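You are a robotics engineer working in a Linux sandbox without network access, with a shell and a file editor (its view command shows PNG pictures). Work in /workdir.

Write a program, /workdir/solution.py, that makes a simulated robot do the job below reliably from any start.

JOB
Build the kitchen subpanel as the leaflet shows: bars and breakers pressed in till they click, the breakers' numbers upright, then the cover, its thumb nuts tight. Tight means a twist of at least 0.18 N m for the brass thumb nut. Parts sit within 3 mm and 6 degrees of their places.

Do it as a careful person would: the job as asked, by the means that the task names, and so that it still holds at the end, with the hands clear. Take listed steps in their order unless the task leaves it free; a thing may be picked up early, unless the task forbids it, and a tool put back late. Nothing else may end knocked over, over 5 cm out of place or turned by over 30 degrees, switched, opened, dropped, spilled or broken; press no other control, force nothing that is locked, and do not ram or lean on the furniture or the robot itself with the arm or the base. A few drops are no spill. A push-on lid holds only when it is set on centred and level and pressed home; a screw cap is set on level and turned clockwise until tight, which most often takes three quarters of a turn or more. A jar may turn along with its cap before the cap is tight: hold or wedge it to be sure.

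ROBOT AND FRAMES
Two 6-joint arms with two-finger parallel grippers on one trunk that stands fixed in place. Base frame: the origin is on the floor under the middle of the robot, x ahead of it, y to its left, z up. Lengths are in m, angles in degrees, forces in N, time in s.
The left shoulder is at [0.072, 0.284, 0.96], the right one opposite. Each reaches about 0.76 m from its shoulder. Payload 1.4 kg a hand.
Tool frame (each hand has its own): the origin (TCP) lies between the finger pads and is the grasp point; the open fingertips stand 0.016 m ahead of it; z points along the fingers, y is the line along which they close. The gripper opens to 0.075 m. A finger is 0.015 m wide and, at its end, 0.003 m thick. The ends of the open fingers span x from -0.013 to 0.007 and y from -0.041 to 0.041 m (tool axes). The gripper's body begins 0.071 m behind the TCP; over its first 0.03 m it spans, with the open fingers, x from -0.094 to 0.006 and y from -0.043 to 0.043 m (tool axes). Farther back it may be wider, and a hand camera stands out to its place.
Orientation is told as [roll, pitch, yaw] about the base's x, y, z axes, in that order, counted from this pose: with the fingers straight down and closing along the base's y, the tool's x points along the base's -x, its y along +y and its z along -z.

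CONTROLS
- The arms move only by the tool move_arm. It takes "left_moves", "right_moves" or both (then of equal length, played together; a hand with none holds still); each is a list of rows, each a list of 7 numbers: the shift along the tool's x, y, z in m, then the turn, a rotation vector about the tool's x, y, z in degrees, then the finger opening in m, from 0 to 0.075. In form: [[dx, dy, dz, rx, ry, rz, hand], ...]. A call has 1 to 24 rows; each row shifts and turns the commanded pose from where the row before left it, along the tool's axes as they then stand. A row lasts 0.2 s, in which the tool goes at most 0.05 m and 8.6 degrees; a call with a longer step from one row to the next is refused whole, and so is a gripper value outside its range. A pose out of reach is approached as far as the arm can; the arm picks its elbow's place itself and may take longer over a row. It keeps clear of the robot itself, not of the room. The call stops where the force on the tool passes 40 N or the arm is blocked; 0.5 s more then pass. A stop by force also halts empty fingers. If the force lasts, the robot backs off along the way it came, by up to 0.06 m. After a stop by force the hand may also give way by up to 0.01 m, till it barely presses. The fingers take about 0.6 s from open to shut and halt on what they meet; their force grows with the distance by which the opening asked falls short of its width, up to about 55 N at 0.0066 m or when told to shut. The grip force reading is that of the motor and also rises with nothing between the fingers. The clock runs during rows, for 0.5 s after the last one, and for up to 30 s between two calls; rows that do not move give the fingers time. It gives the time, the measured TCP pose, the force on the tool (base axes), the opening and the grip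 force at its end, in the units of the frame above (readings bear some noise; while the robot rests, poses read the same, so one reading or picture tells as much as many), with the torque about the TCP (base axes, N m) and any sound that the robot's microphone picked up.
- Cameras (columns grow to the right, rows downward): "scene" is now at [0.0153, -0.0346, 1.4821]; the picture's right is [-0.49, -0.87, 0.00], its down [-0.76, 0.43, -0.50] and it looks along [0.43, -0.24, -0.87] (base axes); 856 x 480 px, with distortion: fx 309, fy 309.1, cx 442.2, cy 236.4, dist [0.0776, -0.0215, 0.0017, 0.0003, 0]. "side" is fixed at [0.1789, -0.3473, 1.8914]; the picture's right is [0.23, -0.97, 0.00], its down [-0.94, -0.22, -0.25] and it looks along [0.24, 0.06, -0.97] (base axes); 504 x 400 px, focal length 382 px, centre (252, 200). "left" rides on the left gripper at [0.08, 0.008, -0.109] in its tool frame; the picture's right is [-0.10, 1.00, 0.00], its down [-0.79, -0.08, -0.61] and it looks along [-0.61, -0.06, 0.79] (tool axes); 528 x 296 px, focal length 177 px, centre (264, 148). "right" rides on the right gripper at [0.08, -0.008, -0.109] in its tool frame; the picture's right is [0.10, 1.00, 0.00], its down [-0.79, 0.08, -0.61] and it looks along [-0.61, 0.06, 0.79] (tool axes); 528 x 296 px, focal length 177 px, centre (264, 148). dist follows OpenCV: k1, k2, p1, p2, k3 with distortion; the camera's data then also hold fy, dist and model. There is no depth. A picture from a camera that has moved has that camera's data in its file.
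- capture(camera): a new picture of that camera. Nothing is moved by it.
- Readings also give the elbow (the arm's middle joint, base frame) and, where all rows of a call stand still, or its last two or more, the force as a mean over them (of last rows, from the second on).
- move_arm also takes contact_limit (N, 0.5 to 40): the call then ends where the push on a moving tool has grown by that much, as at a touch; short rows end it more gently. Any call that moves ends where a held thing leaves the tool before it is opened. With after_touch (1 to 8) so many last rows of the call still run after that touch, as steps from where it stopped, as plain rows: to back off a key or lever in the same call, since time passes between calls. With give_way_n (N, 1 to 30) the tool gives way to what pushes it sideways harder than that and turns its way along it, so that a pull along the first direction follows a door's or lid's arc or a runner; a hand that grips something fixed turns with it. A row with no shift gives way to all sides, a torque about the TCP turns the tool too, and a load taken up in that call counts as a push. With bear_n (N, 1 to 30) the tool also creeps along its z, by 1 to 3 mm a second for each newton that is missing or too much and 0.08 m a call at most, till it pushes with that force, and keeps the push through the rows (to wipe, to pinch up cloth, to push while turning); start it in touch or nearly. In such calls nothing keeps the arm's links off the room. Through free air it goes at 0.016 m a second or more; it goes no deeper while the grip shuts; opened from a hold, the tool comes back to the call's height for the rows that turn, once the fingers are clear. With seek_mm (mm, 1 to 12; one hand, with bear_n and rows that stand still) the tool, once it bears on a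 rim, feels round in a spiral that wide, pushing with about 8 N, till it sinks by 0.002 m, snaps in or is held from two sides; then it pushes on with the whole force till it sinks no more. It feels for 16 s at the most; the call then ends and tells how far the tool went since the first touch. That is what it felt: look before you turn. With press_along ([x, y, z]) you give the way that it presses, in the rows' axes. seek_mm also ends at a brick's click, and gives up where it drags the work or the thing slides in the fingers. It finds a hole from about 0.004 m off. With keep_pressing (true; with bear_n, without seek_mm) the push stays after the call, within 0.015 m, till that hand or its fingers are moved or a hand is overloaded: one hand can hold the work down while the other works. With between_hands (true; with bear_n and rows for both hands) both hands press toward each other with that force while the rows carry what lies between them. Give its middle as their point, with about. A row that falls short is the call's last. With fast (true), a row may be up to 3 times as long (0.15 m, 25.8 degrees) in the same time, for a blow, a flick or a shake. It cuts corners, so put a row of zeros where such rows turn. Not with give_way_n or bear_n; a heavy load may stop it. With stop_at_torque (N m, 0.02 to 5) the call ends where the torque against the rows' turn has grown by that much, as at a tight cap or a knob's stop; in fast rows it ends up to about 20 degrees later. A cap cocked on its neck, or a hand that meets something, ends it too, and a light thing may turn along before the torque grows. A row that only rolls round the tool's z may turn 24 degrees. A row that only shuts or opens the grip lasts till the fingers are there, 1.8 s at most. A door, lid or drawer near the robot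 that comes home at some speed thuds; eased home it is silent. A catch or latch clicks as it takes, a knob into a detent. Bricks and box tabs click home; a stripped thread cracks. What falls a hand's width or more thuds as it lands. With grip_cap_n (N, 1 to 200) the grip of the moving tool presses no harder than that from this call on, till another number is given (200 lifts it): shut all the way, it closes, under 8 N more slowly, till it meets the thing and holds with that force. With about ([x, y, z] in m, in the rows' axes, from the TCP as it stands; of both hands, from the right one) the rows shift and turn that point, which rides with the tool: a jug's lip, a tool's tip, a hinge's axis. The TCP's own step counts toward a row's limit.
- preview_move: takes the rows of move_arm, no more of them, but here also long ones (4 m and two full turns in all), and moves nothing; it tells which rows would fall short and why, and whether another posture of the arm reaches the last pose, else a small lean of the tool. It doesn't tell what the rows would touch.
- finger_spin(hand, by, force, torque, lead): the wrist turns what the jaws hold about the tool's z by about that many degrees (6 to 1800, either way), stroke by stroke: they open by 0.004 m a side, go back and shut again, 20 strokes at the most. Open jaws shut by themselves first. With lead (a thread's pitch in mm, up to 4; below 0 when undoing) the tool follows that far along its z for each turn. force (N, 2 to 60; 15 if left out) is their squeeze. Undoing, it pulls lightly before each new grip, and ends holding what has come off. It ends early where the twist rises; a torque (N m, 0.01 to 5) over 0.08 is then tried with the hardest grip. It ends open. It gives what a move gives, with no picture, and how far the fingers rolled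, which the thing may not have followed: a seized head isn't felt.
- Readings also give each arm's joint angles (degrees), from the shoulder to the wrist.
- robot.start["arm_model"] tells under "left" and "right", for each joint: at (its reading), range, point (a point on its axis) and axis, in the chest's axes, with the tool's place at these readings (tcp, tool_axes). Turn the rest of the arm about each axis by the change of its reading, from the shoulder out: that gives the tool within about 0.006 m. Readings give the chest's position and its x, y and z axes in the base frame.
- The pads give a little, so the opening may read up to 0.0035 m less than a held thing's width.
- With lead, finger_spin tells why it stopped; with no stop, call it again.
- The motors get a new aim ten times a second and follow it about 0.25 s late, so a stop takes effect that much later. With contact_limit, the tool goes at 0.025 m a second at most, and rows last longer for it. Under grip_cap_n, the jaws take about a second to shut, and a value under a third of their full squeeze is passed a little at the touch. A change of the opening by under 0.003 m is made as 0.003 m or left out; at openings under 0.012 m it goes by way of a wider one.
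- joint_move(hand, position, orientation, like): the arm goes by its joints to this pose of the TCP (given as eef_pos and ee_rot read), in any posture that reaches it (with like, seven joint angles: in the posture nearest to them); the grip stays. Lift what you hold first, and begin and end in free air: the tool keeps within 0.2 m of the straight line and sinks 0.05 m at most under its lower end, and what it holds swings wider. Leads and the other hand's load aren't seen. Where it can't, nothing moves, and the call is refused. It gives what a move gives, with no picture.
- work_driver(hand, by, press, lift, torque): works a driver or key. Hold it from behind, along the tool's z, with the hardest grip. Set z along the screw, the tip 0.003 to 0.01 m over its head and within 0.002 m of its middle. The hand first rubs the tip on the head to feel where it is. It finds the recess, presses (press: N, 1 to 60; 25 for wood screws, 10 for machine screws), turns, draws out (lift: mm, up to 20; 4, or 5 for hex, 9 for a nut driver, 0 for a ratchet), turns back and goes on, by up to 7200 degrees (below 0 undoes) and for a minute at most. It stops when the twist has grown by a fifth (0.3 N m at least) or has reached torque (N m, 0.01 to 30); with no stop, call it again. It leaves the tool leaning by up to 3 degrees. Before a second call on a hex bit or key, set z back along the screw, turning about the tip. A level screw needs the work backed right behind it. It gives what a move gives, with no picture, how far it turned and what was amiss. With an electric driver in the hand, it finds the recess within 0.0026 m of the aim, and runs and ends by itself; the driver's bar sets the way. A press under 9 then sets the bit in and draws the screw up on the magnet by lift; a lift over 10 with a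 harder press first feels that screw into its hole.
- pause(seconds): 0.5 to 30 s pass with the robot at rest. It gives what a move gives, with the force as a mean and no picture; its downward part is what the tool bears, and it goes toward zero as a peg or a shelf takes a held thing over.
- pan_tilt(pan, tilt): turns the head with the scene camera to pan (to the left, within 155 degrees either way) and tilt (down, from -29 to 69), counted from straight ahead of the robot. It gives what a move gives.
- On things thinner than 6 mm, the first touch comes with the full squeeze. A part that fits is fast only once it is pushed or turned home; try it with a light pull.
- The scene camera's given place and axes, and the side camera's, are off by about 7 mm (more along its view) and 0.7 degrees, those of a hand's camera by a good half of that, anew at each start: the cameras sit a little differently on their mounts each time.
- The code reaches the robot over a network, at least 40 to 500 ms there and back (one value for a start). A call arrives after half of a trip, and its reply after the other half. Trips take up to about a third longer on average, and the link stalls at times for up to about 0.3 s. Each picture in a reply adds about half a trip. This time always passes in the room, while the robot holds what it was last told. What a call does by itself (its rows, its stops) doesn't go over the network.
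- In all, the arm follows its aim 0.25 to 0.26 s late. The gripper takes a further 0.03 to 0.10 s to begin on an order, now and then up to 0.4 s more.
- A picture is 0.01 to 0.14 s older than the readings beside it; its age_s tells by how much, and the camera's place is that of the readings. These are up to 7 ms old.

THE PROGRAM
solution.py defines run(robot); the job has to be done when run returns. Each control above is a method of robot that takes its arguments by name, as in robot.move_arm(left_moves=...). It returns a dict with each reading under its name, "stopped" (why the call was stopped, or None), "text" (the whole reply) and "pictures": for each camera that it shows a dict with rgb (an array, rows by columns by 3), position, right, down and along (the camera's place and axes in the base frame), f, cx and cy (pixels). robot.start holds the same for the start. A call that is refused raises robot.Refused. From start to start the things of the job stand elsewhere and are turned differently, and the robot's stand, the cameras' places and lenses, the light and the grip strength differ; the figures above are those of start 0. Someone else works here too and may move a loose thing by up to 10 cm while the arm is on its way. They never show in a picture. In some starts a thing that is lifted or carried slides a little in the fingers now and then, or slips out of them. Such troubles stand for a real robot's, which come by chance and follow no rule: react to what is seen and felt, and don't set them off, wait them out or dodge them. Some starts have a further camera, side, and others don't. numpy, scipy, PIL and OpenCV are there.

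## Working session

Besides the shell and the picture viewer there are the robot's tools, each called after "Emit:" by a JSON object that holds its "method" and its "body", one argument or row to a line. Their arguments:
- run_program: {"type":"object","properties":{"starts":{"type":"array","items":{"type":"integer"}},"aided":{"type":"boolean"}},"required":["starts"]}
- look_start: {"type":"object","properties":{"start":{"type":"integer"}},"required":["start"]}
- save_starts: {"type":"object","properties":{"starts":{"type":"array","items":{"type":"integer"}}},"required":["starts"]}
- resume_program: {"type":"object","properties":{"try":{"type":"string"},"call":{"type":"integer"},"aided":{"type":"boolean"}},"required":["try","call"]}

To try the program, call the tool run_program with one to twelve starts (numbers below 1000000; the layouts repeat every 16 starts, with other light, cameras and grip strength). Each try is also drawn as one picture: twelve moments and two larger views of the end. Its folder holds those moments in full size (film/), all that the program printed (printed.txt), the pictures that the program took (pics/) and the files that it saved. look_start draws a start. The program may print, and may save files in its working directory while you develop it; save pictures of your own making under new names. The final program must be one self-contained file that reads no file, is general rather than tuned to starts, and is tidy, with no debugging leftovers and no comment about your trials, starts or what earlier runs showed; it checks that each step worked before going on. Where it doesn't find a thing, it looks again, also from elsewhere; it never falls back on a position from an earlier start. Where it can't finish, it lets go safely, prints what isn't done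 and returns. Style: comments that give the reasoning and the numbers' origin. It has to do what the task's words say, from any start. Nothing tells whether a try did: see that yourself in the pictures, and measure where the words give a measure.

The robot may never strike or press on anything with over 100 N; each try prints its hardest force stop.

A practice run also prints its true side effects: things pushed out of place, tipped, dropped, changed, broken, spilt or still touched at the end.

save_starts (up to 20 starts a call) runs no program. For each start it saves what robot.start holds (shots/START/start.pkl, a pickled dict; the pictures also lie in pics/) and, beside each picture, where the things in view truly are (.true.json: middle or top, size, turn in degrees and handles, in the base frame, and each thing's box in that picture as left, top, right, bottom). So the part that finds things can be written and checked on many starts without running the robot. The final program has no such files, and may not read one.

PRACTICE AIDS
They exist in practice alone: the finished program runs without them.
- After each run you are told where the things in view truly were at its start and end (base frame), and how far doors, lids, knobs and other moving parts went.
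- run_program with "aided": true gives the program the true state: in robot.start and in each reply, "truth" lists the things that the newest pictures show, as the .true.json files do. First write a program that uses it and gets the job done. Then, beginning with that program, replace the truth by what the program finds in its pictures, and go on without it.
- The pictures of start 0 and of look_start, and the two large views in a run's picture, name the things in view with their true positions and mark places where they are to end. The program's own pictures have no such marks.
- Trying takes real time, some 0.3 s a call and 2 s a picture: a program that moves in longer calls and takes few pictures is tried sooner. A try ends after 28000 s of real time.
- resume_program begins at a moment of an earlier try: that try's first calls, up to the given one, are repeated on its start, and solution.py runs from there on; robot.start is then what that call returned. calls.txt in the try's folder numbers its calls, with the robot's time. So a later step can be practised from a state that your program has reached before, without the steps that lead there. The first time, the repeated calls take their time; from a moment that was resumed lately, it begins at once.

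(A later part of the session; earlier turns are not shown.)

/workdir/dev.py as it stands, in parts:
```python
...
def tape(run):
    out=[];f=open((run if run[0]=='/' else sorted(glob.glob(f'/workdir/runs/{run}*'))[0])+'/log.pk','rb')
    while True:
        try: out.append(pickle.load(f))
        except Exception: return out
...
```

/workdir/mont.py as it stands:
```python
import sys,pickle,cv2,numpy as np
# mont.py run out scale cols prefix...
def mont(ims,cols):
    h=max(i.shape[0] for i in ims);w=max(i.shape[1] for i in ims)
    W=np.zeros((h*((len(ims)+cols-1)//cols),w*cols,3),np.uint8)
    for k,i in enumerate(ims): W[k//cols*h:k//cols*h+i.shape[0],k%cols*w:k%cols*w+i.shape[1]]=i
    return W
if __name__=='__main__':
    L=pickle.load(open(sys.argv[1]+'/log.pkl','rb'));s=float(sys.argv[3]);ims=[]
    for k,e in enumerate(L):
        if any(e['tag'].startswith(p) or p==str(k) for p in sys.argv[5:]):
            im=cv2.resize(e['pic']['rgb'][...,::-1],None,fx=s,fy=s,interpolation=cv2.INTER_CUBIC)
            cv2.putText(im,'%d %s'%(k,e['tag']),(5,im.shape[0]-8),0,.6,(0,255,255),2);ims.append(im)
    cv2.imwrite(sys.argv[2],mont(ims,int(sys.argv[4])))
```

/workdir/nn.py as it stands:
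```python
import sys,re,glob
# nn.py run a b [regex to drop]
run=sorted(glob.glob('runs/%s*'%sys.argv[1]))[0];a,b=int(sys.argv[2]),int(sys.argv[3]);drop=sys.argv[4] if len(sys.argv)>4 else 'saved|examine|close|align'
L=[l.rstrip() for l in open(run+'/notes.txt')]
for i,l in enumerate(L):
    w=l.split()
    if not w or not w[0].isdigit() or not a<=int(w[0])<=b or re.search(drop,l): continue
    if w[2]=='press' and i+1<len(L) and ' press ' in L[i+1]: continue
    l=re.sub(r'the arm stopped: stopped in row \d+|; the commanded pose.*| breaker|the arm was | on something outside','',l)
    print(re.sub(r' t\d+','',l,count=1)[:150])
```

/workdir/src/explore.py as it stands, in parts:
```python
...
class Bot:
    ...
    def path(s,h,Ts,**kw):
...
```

View /workdir/v/a.png

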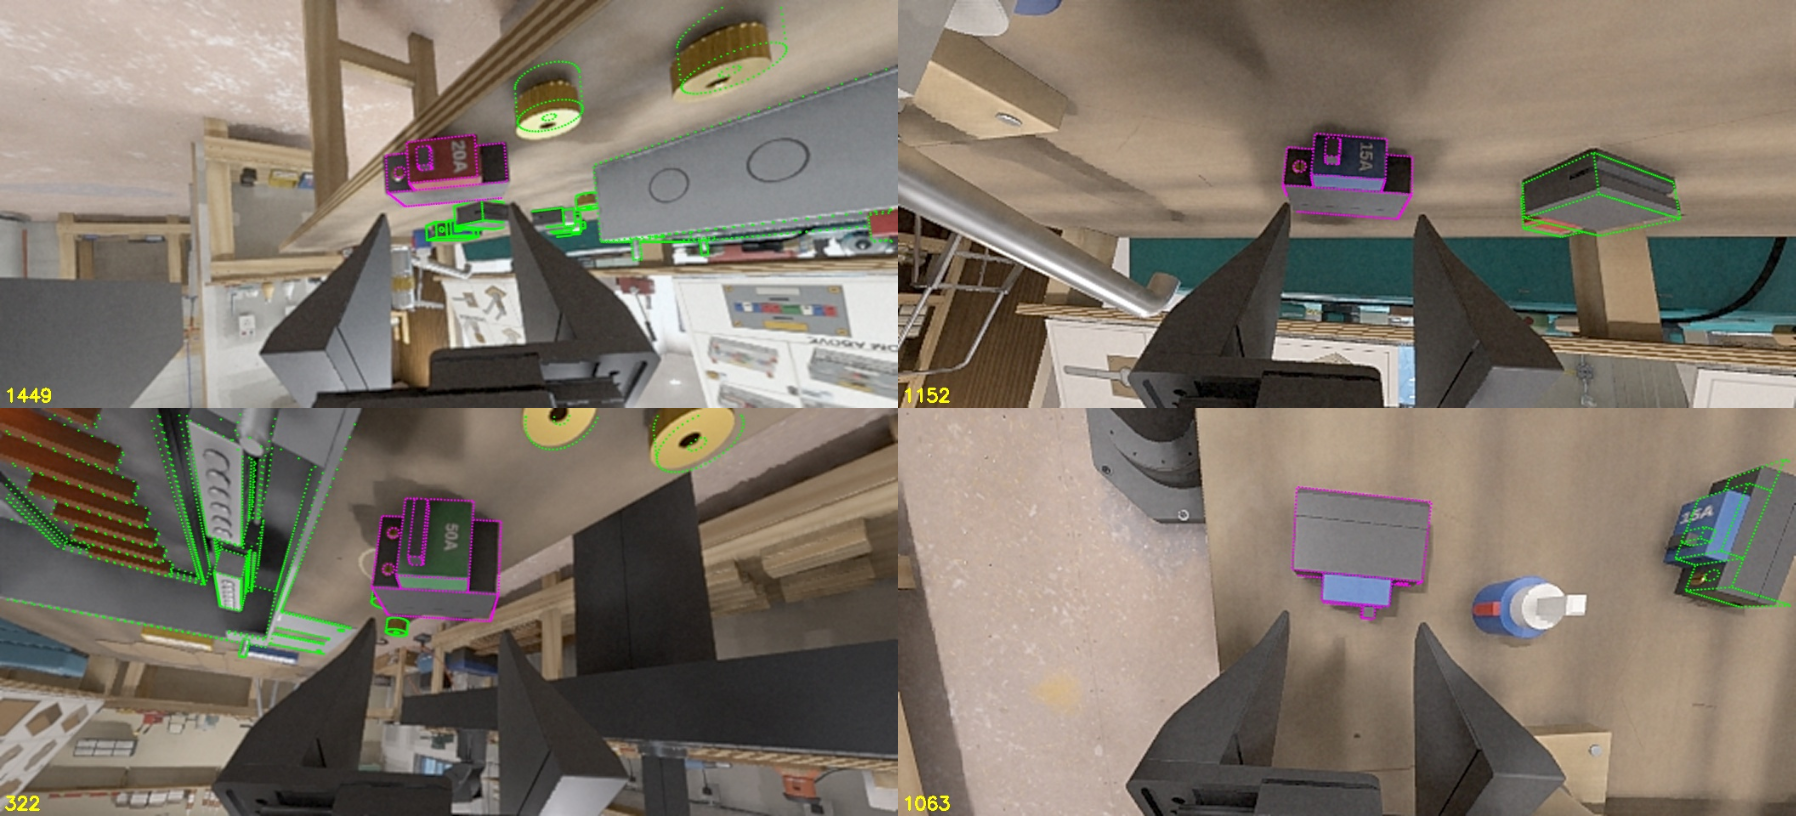

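```bash
cd /workdir && python nn.py 023_start2 641 660 'saved|examine|close' | cut -c1-120; python nn.py 023_start2 978 999 'saved|examine|close' | cut -c1-120; python nn.py 023_start12 1551 1561 'saved|examine|close' | cut -c1-120; grep -c "left the tool\|lost their" runs/023_start*/notes.txt; python - <<'E'
import sys;sys.path[:0]=['/workdir/src','/workdir']
import dev,numpy as np
for run in ('023_start2','023_start5','023_start12'):
    tp=[e for e in dev.tape(run) if e['call']=='move_arm']
    for i,e in enumerate(tp):
        if 'left the tool' in str(e['r']['stopped']):
            h='left' if 'left_moves' in e['kw'] else 'right'
            print(run,[(x['n'],round(x['r']['t']),round(x['r'][h+'_gripper_width']*1e3),round(x['r'][h+'_eef_pos'][2]*1e3-730)) for x in tp[i-7:i+1]],e['r']['stopped'][:18],e['r'].get('heard'))
E
```

```text
641 plan green 1.6 U[541 31]-ly40/40-U
652 gripped [1.6 0.5 1.8 -1.4 -0.9 0.3] w 49.9 of 50.0, open 70
658 align [-10.6 -2.1 -1.0 -0.1 12.6 0.5] held 0.36 [-3.3 0.2 -6.3 0.5 -13.6 -1.2] 1151 0.70 [-0.6 -0.6 1.0]
659 SETBACK green  (left hand): the held thing left the tool
978 plan red 1.6 U[542 -6]-ly40/40-U
991 gripped [-8.3 -1.6 -2.9 -0.1 -2.3 -0.4] w 23.5 of 24.6, open 45
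997 align [2.5 0.4 -12.4 0.5 -11.2 -0.3] held 0.70 [-9.3 -0.2 4.1 -0.0 10.9 0.2] 1468 0.49 [-0.1 -2.9 -0.9]
998 SETBACK red  (left hand): the held thing left the tool
1551 SETBACK red  (right hand): blocked (hand)
1552 plan red 1.6 U[553 -43]-ry41/40-U
1559 gripped [0.4 -0.3 -0.9 0.2 0.1 -0.2] w 24.0 of 24.6, open 45
1560 SETBACK red the fingers lost their hold
1561   File "/workdir/src/arm.py", line 137, in command
runs/023_start12/notes.txt:2
runs/023_start2/notes.txt:3
runs/023_start5/notes.txt:0
023_start2 [(651, 910, 70, 80), (652, 911, 50, 80), (653, 912, 50, 93), (654, 914, 50, 99), (655, 915, 50, 100), (656, 916, 50, 100), (657, 917, 50, 103), (659, 919, 0, 114)] stopped in row 1 ( None
023_start2 [(990, 1483, 44, 91), (991, 1485, 24, 90), (992, 1486, 24, 95), (993, 1487, 24, 99), (994, 1488, 24, 100), (995, 1489, 24, 100), (996, 1490, 24, 101), (998, 1493, 0, 124)] stopped in row 2 ( None
023_start2 [(1354, 2060, 45, 113), (1355, 2061, 45, 113), (1357, 2063, 45, 113), (1358, 2065, 45, 88), (1359, 2066, 45, 66), (1360, 2067, 24, 66), (1361, 2068, 24, 93), (1362, 2070, 0, 175)] stopped in row 5 ( None
023_start12 [(1553, 1870, 45, 144), (1554, 1871, 45, 128), (1556, 1873, 45, 128), (1557, 1874, 45, 117), (1558, 1876, 45, 80), (1559, 1877, 24, 77), (1560, 1878, 15, 101), (1561, 1878, 0, 106)] stopped in row 1 ( None
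```

```bash
cd /workdir && ls && wc -l src/*.py && cat src/arm.py
```

```text
__pycache__
ba0.py
boxfits.pkl
boxfits2.pkl
boxfits3.pkl
brkviews.pkl
data
dev.py
fingers.pkl
fitbox.py
fitbrk.py
h1.npy
h2.npy
mkdata.py
mm.py
mont.py
mounts.pkl
nn.py
o1
o2
pics
pl.py
runs
shots
sol_main.py
solution.py
src
start0
t1.py
t2.py
t_kin.py
tdet.py
tplan.py
tr.py
tri.pkl
up.py
v
vdet.py
zoom.py
   182 src/arm.py
    43 src/cam.py
   147 src/cell.py
   138 src/colours.py
    39 src/devlog.py
   148 src/edges.py
    69 src/explore.py
    71 src/grips.py
    58 src/hand.py
   101 src/kin.py
    64 src/lab.py
    48 src/parts.py
   108 src/plan.py
   123 src/room.py
   170 src/search.py
   126 src/shapes.py
    18 src/tap.py
   246 src/work.py
  1899 total
from parts import *

# Joint 1 has this much slack between motor and link.
SLACK = rad([0.15, 0, 0, 0, 0, 0])
# The joints' stiffness (N m a radian), from pressing on the bench, and how far each may jump when it breaks loose.
STIFFNESS, JUMP = np.array([80, 80, 80, 20, 10, 10]), rad([0.08, 0.3, 0.3, 0.1, 0.1, 0.1])
SUBSETS = np.indices((2,) * 6).reshape(6, -1).T.astype(bool)


def friction(q):
    """How far friction holds each joint behind its command. That of joints 2 and 4 grows with the weight they bear."""
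    fore, hand = q[1] + q[2], q[1] + q[2] + q[3]
    load = 0.98 * np.sin(q[1]) + 0.54 * np.cos(fore) + 0.13 * np.sin(fore) - 0.19 * np.sin(hand)
    return rad([0.16, 0.12 + 0.5 * abs(load), 0.38, 0.17 + 0.3 * abs(np.sin(hand)), 0.35, 0.3])


def offset(A, B, point):
    """The shift of a point and the turn, in the base's axes, from pose A to pose B."""
    return np.r_[apply(B, point) - apply(A, point), logm(B[:3, :3] @ A[:3, :3].T)]


class Setback(Exception):
    """A step did not go as meant; what is held has to be put down, and the bench looked at anew."""


class Arm:
    """One arm: turns its readings into true poses, and true poses into rows of move_arm."""

    def __init__(self, robot, hand):
        self.robot, self.hand, self.mount = robot, hand, mount(hand)
        # Unknown and learnt from pictures: six joint offsets and the shift of the arm's base.
        self.bias, self.doubt = np.zeros(9), np.diag(np.r_[rad([2.0] * 6), [0.015] * 3] ** 2)
        self.fix, self.play, self.clicks = np.eye(4), np.zeros(6), 0
        self.load = 0.0  # the opening at which the fingers hold something
        self.read = self.aim = inverse(hand, tool_pose(robot.start, hand))[0]
        self.take(robot.start)
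        self.opening = min(self.width, 0.075)

    def take(self, reply):
        read = inverse(self.hand, tool_pose(reply, self.hand))[0]
        self.play = np.clip(self.play + read - self.read, -SLACK, SLACK)
        self.read, self.reply, self.width = read, reply, reply[self.hand + "_gripper_width"]
        self.force = np.array(reply.get(self.hand + "_mean force", reply[self.hand + "_ft_force"]))

    def joints(self):
        return self.read - self.play + self.bias[:6]

    def place(self, joints):
        return self.fix @ pose(self.bias[6:]) @ forward(self.hand, joints)

    def tool(self):
        return self.place(self.joints())

    def solve(self, T):
        return inverse(self.hand, inv(self.fix @ pose(self.bias[6:])) @ T)

    def picture(self):
        cam = Camera(self.robot, self.hand)
        cam.T = self.tool() @ self.mount
        hide_gripper(cam, self.mount, self.width)
        return cam

    def learn(self, eye, spread):
        """Kalman update of the bias from a camera pose that a picture of the box gave."""
        def expected(bias):
            return pose(bias[6:]) @ forward(self.hand, self.read - self.play + bias[:6]) @ self.mount

        def gap(A, B):
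            return np.r_[(inv(A) @ B)[:3, 3], logm(A[:3, :3].T @ B[:3, :3])]

        T = expected(self.bias)
        J = np.array([gap(T, expected(self.bias + 1e-5 * e)) / 1e-5 for e in np.eye(9)]).T
        # What constant offsets don't explain: about 1 mm and 0.2 degrees.
        S = J @ self.doubt @ J.T + spread + np.diag(np.r_[[0.001] * 3, rad([0.2] * 3)] ** 2)
        K = self.doubt @ J.T @ np.linalg.inv(S)
        self.bias, self.doubt = self.bias + K @ gap(T, eye), self.doubt - K @ S @ K.T

    def believe(self, eye):
        """Takes a camera pose seen in a picture as the truth for the moves close by."""
        self.fix = eye @ inv(self.tool() @ self.mount) @ self.fix

    def rows(self, joints, shift, turn):
        """How many rows of this shift (m) and turn (degrees) each step between the joint angles takes."""
        T = forward(self.hand, joints)
        D = inv(T[:-1]) @ T[1:]
        return np.maximum(np.linalg.norm(D[:, :3, 3], axis=1) / shift, np.linalg.norm(logm(D[:, :3, :3]), axis=1) / rad(turn))

    def follow(self, joints, speed=0.2, touch=False):
        """Runs through true joint angles at this speed (m/s) at most; with touch, the way may end against something."""
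        way = np.array([self.joints()] + list(joints))
        fine = np.concatenate([way[:1]] + [np.linspace(a, b, 25)[1:] for a, b in zip(way, way[1:])])
        rows = np.r_[0, np.cumsum(self.rows(fine, 0.2 * speed, 7.5) + 1e-9)]
        marks = np.linspace(0, rows[-1], int(rows[-1]) + 2)
        way = np.stack([np.interp(marks, rows, column) for column in fine.T], 1)
        # Each moving joint is led by its friction and slack; one that is to stay keeps its command.
        lead, aims = np.zeros(6), [self.aim]
        for k in range(1, len(way)):
            step = way[min(k + 1, len(way) - 1)] - way[k - 1]
            lead = np.where(np.abs(step) > rad(0.06), np.sign(step), lead)
            aims.append(np.where(lead == 0, self.aim + way[k] - way[0], way[k] - self.bias[:6] + lead * (friction(way[k]) + SLACK)))
        self.drive(aims, lead, touch)

    def drive(self, aims, lead, touch=False):
        """Runs the aims, and then works out where the command stands: it drifts by about 0.3 mm per root of mm moved."""
        before = self.read
        self.command(aims)
        band, moved = friction(self.read), self.read - before
        # In free air each joint is inside its friction band, and one that has moved as it was led is near the edge.
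        lag = np.clip(aims[-1] - self.read, -band, band)
        lag += 0.6 * (moved * lead > rad(0.12)) * (lead * band - lag)
        self.aim = aims[-1] if touch else self.read + lag

    def nudge(self, T, about, weights):
        """One short move towards T, as judged at the point about (tool frame) with weights for x, y, z and the three turns.

        Turning a joint round takes its command through the friction band, and that way adds drift. So of all subsets
        of the joints the one with the least expected miss moves."""
        q, now, band = self.joints(), self.tool(), friction(self.read)
        near = self.place(q + 1e-5 * np.eye(6))
        J = np.array([offset(now, B, about) * weights for B in near]).T / 1e-5
        want, best = offset(now, T, about) * weights, (np.inf,)
        for subset in SUBSETS:
            A = J * subset
            step = np.linalg.solve(A.T @ A + 1e-4 * np.eye(6), A.T @ want)
            lead = np.sign(step) * subset
            extra = subset * (lead * (band + SLACK) - self.play - self.aim + self.read)
            way = np.linalg.norm((step + extra) @ (near - now)[:, :3, 3]) / 1e-5
            cost = ((J @ step - want) ** 2).sum() + 2e-4 * min(way, 0.02) + ((0.2 * J * extra) ** 2 + (A * JUMP) ** 2).sum()
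            if cost < best[0]:
                best = cost, step + extra, lead
        self.drive(np.linspace(self.aim, self.aim + best[1], 3), best[2])

    def command(self, aims, shift=0.048):
        """Sends joint aims as rows, split to stay within this shift and within what move_arm takes (0.05 m, 8.6 degrees)."""
        pieces = self.rows(np.array(aims), shift, 8.3).astype(int) + 1
        T = forward(self.hand, np.concatenate([aims[:1]] + [np.linspace(a, b, n + 1)[1:] for a, b, n in zip(aims, aims[1:], pieces)]))
        self.send([[*D[:3, 3], *np.degrees(logm(D[:3, :3])), self.opening] for D in inv(T[:-1]) @ T[1:]])

    def send(self, moves, **options):
        for k in range(0, len(moves), 24):
            self.take(self.robot.move_arm(**{self.hand + "_moves": np.array(moves[k:k + 24], float).tolist()}, **options))
            self.clicks += "snap" in str(self.reply.get("heard"))
            if self.reply["stopped"]:
                self.aim = self.read
                raise Setback("the arm stopped: " + self.reply["stopped"])
            if self.width < self.load - 0.004:
                raise Setback("the fingers lost their hold")

    def line(self, *poses, speed=0.1, touch=False):
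        """Moves the tool along straight lines through true poses."""
        steps, start = [], self.tool()
        for T in poses:
            shift, turn = T[:3, 3] - start[:3, 3], logm(start[:3, :3].T @ T[:3, :3])
            n = int(max(np.linalg.norm(shift) / 0.01, np.linalg.norm(turn) / rad(4))) + 1
            steps += [pose(start[:3, 3] + shift * k / n, start[:3, :3] @ expm(turn * k / n)) for k in range(1, n + 1)]
            start = T
        self.follow(self.solve(np.array(steps))[0], speed, touch)

    def settle(self, T, within, about=(0, 0, 0.011), height=0.4, turn=0.04, tries=4):
        """Short moves till a point of the tool is where it would be at T; misses in height and turn count by these factors."""
        weights = np.array([1, 1, height, turn, turn, turn])
        for _ in range(tries):
            miss = np.linalg.norm(offset(self.tool(), T, about) * weights)
            if miss < within:
                break
            self.line(T) if miss > 0.008 else self.nudge(T, about, weights)

    def push(self, force, about, joints, speed=0.05):
        """Sets the command off from these joint readings so that the soft joints bear on a point (tool frame) with a force."""
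        near = self.place(self.joints() + 1e-5 * np.eye(6))
        bend = (apply(near, [about])[:, 0] - apply(self.tool(), about)) / 1e-5 @ force / STIFFNESS
        aim = joints + bend + np.clip(bend, -friction(joints), friction(joints))
        self.command([self.aim, aim, aim, aim], 0.2 * speed)
        self.aim = aim

    def relax(self):
        """Takes the command back to where the tool is, so that it doesn't spring when the fingers open."""
        self.drive([self.aim, self.read], np.zeros(6), True)

    def grip(self, opening, **options):
        self.opening, self.load = float(np.clip(opening, 0, 0.075)), 0.0
        self.send([[0] * 6 + [self.opening]], **options)
```

```bash
cd /workdir && cat src/work.py
```

```text
from plan import *


def widest(cell, thing, tools, width, most=0.02):
    """The widest opening, up to most beyond the thing's width, at which the gripper keeps clear at these poses."""
    openings = np.minimum(width + np.arange(most, 0.005, -0.002), 0.075)
    gaps = [hand_gap(np.array(tools), opening, cell.solids(thing)[1:]).min() for opening in openings]
    return openings[np.argmax(np.minimum(gaps, 0.004) + 0.3 * openings)]


def look_closely(cell, arm, thing):
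    """Brings the map of a thing and its neighbours, and the tool's place among them, up to date."""
    cam = arm.picture()
    located = cell.locate(arm, cam)
    if not examine(cell, arm, cam, thing):
        thing.sure = False
        if not examine(cell, arm, cam, thing, 0.13):
            return False
    # That the thing rests on the bench tells the camera's height and tilt, also where the box is out of sight.
    shapes, things = cell.scene(cam, arm)
    k = things.index(thing)
    fit = Fit(cam, shapes, [k, 0] if located else [k], [k], diagonal(loose(0.002, 0.3), planar(thing.T, 0.003, rad(2))), BENCH, False)
    thing.T = fit.things[k][1]
    arm.believe(cam.T)
    note("close", "located" if located else "", cell.last_locate[0], "%.2f" % cell.last_locate[1], fmt(cell.last_locate[2][:3]), fmt(fit.x[:3] * 1e3))  #dev
    for other in cell.things:
        if other is not thing and other.T is not None and not other.home and np.linalg.norm(other.middle - thing.middle) < 0.13:
            old = other.T
            if cell.refit(arm, cam, other, 0.003, 3).share.max() < 0.45:
                other.T = old
    return True


def take(cell, arm, thing, g):
    """Picks a thing up with its grasp number g. Returns False if a look shows that the plan no longer holds."""
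    G, width, planned = thing.kind.tools[g], thing.kind.widths[g], thing.T
    arm.grip(widest(cell, thing, [planned @ G], width))
    cell.travel(arm, arm.solve(lookout(planned @ G))[0])
    if not look_closely(cell, arm, thing):
        cell.phantoms.append((thing.name, thing.middle))
        look_again(cell, arm, thing, thing.middle)
        return False
    thing.T = min(thing.T @ thing.kind.turns, key=lambda T: np.linalg.norm(T - planned))
    T = thing.T @ G
    opening = widest(cell, thing, [T], width)
    if (np.linalg.norm((T - planned @ G)[:3, 3]) > 0.015 or np.linalg.norm((T - planned @ G)[:3, :3]) > 0.3
            or not np.isfinite(strain(*arm.solve(T), 0.5)) or hand_gap(T[None], opening, cell.solids(thing)[1:])[0] < 0):
        note("replan", fmt(six(inv(planned) @ thing.T)), strain(*arm.solve(T), 0.5))  #dev
        return False
    arm.grip(opening)
    height = max(0.012, thing.middle[2] * 2 - BENCH - T[2, 3] + 0.018)
    arm.line(up(T, min(height, 0.035)), speed=0.06)
    arm.settle(up(T, min(height, 0.035)), 0.0018, height=0.2, tries=3)
    arm.line(T, speed=0.04)
    arm.settle(T, 0.0018, height=0.8, tries=3)
    miss = six(inv(T) @ arm.tool())  #dev
    arm.grip(0)
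    note("gripped", fmt(miss), "w %.1f of %.1f, open %.0f" % (arm.width * 1e3, width * 1e3, opening * 1e3))  #dev
    # The pads give by up to 3.5 mm.
    if not -0.005 < arm.width - width < 0.002:
        thing.sure = False
        arm.grip(opening)
        arm.line(up(T, 0.035))
        return False
    cell.held, cell.grasp, arm.load = thing, inv(thing.T) @ arm.tool(), arm.width
    cell.grasp = cell.grasp @ pose((0, (inv(cell.grasp) @ G)[1, 3], 0))
    arm.line(up(arm.tool(), 0.03))
    return True


def align(cell, arm, T, within, turn=0.03, tries=6):
    """Brings the held thing to pose T by pictures of it and of the box."""
    weights = np.array([1, 1, 0.25, turn, turn, turn])
    for k in range(tries):
        foot = inv(cell.grasp)[:3, 3]
        arm.settle(T @ cell.grasp, 0.8 * within, foot, 0.25, turn, 3)
        cam, before = arm.picture(), cell.grasp
        fit = cell.refit_held(arm, cam)
        located = cell.locate(arm, cam)
        miss = offset(T, arm.tool() @ inv(cell.grasp), (0, 0, 0))
        note("align", fmt(miss * [1e3, 1e3, 1e3, 57, 57, 57]), "held %.2f" % fit.share.max(), fmt(six(inv(before) @ cell.grasp)), cell.last_locate[0], "%.2f" % cell.last_locate[1], fmt(cell.last_locate[2][:3]))  #dev
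        cell.scene(cam, arm); show(cell, cam, [cell.held.T], cell.held)  #dev
        if np.linalg.norm(miss * weights) < within:
            break


def carry(cell, arm, T, within):
    cell.travel(arm, arm.solve(T @ cell.grasp)[0])
    align(cell, arm, T, within)


def touch_down(cell, arm, T, force):
    """Lowers the held thing to pose T and lets it bear with a force. Returns its shift and turn from T."""
    arm.line(T @ cell.grasp, speed=0.03, touch=True)
    pre = offset(T, arm.tool() @ inv(cell.grasp), (0, 0, 0))  #dev
    arm.push((0, 0, -force), inv(cell.grasp)[:3, 3], arm.solve(T @ cell.grasp)[0] - arm.bias[:6])
    miss = offset(T, arm.tool() @ inv(cell.grasp), (0, 0, 0))
    arm.relax()
    note("down", *(fmt(m * [1e3, 1e3, 1e3, 57, 57, 57]) for m in (pre, miss, offset(T, arm.tool() @ inv(cell.grasp), (0, 0, 0)))))  #dev
    return miss


def let_go(cell, arm, T):
    """Opens the fingers on the held thing, which comes to rest at T, and draws the hand away."""
    thing, tool = cell.held, arm.tool()
    arm.grip(widest(cell, thing, [tool], arm.width + 0.001, 0.012))
    cell.held, thing.T = None, T
    arm.line(up(back(tool, 0.012), 0.012), lookout(tool), speed=0.08)


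def put_down(cell, arm, T):
    """Sets the held thing on the bench at pose T."""
    carry(cell, arm, up(T, 0.02), 0.004)
    let_go(cell, arm, pose(touch_down(cell, arm, T, 1.0)[:3] * (1, 1, 0)) @ T)


def fingertip(cell, arm, point, solids):
    """The best pose of the shut gripper that puts its lowest point on a point."""
    rng = np.random.default_rng(0)
    n, away = 3000, np.arctan2(*(point - BASE[arm.hand])[1::-1])
    # The hand leans about its closing axis, so that both fingers bear.
    R = rot(2, away + rng.uniform(-1, 1, n) + np.pi * rng.integers(2, size=n)) @ rot(1, rng.uniform(-0.9, 0.9, n)) @ DOWN
    low = ((R @ FINGERS[:, :3].T)[:, 2] - FINGERS[:, 3]).argmin(1)
    tools = pose(point - (R @ (FINGERS[low, :3] * (1, 0, 1))[..., None])[..., 0] + FINGERS[low, 3:4] * (0, 0, 1), R)
    cost = strain(*arm.solve(tools)) + strain(*arm.solve(up(tools, -0.06))) + 3 * (1 + R[:, 2, 2])
    cost += np.abs(arm.solve(tools)[0] - arm.joints()).max(1) * 0.2 + np.abs(arm.solve(tools)[0][:, 4])
    best = np.argsort(cost)[:200]
    cost = cost[best] + crowding(hand_gap(up(tools[best], 0.005), 0.0, solids))
    return tools[best[cost.argmin()]], cost.min()


def press(cell, arm, thing, S, spot, slant):
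    """Presses a part into its seat S with the shut fingertips on a spot of it, till it clicks."""
    T, cost = fingertip(cell, arm, apply(S, spot), cell.solids())
    arm.grip(0)
    cell.travel(arm, arm.solve(up(T, 0.025))[0])
    cam = arm.picture()
    cell.locate(arm, cam)
    thing.T = S
    fit = cell.refit(arm, cam, thing, 0.002, 2, 3)
    note("seated", fmt(six(inv(S) @ thing.T)), "%.2f" % fit.share.max(), "cost %.1f lean %.0f" % (cost, np.degrees(np.arccos(-T[2, 2]))))  #dev
    show(cell, cam, [thing.T], thing)  #dev
    tip = apply(inv(T), apply(S, spot))
    T = pose(apply(thing.T, spot) - apply(S, spot)) @ T
    arm.line(up(T, 0.005), speed=0.05)
    arm.settle(up(T, 0.005), 0.0012, tip, 0.25, 0.01)
    arm.line(T, speed=0.02, touch=True)
    clicks, joints = arm.clicks, arm.solve(T)[0] - arm.bias[:6]
    try:
        for force in (2, 5, 8, 12, 16, 20, 24, 28, 32, 36):
            arm.push(force * (S[:3, :3] @ slant), tip, joints)
            note("press", force, fmt((apply(arm.tool(), tip) - apply(T, tip)) * 1e3), fmt(arm.force), arm.reply.get("heard"), "%.0f mm" % np.linalg.norm(1e3 * (forward(arm.hand, arm.aim) - forward(arm.hand, arm.read))[:3, 3]))  #dev
            if arm.clicks > clicks:
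                break
    finally:
        arm.relax()
        arm.line(up(arm.tool(), 0.025))
    return arm.clicks > clicks


def fit_bar(cell, arm, thing, S, goal):
    carry(cell, arm, up(goal, 0.016), 0.004)
    for _ in range(4):
        align(cell, arm, up(goal, 0.009), 0.0015)
        # The pocket's funnel takes the bar from 3.2 mm off.
        if np.abs(touch_down(cell, arm, goal, 3.0)[:3]).max() < 0.0028:
            break
        arm.line(up(goal, 0.012) @ cell.grasp)
    let_go(cell, arm, S)
    return press(cell, arm, thing, S, (0, 0, 0.023), (0.1, 0.2 * (1 if arm.hand == "right" else -1), -1))


def fit_breaker(cell, arm, thing, S, goal):
    """A breaker's neighbours leave it 0.8 mm. So it goes in rolled: low edge first, then sliding down one of them."""
    half, top = thing.kind.size[1] / 2, 0.0603
    sides = [np.sign(y) for y in ((inv(S) @ t.T)[1, 3] for t in cell.things if t.home and "breaker" in t.name) if abs(y) < half + 0.03]
    side, solids = sides[0] if sides else 0, cell.solids()
    free = next(h for h in np.arange(0, 0.02, 0.001) if hand_gap(up(S, h)[None] @ cell.grasp, arm.width + 0.008, solids)[0] > 0.001)

    def rolled(depth, roll, gap):
        """The pose with the low edge so deep under the neighbour's top, and the face so far from that one's edge."""
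        edge = pose((0, side * half, 0))
        return S @ pose((0, side * (0.0008 - gap - max(depth, 0) * np.tan(rad(roll))), top - depth)) @ edge @ pose((0, 0, 0), rot(0, -side * rad(roll))) @ inv(edge)

    carry(cell, arm, rolled(-0.012, 7, 0.004) if sides else up(S, 0.02), 0.0013)
    if sides:
        arm.line(*[rolled(*step) @ cell.grasp for step in ((0.002, 7, 0.004), (0.003, 7, -0.001), (0.016, 3, -0.0005), (0.024, 2, 0))], speed=0.02, touch=True)
        miss = inv(rolled(0.024, 2, 0)) @ arm.tool() @ inv(cell.grasp)
        note("between", fmt(six(miss)), fmt(arm.force))  #dev
    arm.line(up(S, free) @ cell.grasp, speed=0.03, touch=True)
    note("breaker down", free, fmt(six(inv(up(S, free)) @ arm.tool() @ inv(cell.grasp))), fmt(arm.force))  #dev
    let_go(cell, arm, S)
    return press(cell, arm, thing, S, (0.006, 0, top), (0.3, 0, -1))


def recover(cell, arm, origin):
    """Frees the hand after a setback: what it has lost is looked for, and what it holds goes back to its origin."""
    thing = cell.held
    if thing and arm.width < arm.load - 0.004:
        where, cell.held = arm.tool()[:3, 3], None
        thing.T, arm.load = None, 0.0
        arm.line(up(arm.tool(), 0.04))
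        look_again(cell, arm, thing, where)
    else:
        arm.line(up(arm.tool(), 0.04))
        if thing:
            put_down(cell, arm, origin)


def install(cell, name, S):
    """Brings one part of this name to its seat S, planning anew after every step."""
    goals, fees = goals_for(name, S)
    for _ in range(12):
        options = [(*plan(cell, t, goals, fees), t) for t in cell.things if t.name == name and not t.home and t.T is not None]
        cost, steps, thing = min(options, key=lambda option: option[0], default=(0, None, None))
        if steps is None:
            return False
        note("plan", name, "%.1f" % cost, desc(thing, steps))  #dev
        save(cell, name)  #dev
        arm, g, thing.T, goal = steps[0]
        try:
            if take(cell, arm, thing, g):
                origin = thing.T
                if len(steps) > 1:
                    put_down(cell, arm, goal)
                elif FITTERS[name.split()[-1]](cell, arm, thing, S, goal):
                    thing.T, thing.home = S, True
                    return True
                else:
                    return False
        except Setback as setback:
            note("SETBACK", name, setback, loud=True)  #dev
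            recover(cell, arm, steps[0][2])
    return False


FITTERS = dict(bar=fit_bar, breaker=fit_breaker)
STOCK = [name for name in TELLTALE for part, _ in LEAFLET if part == name]


def begin(cell):
    cell.things = [Thing(name) for name in STOCK]
    cams = [find_box(cell)]
    for arm in cell.arms:
        cams += cell.calibrate(arm)
    survey(cell, cams)
```

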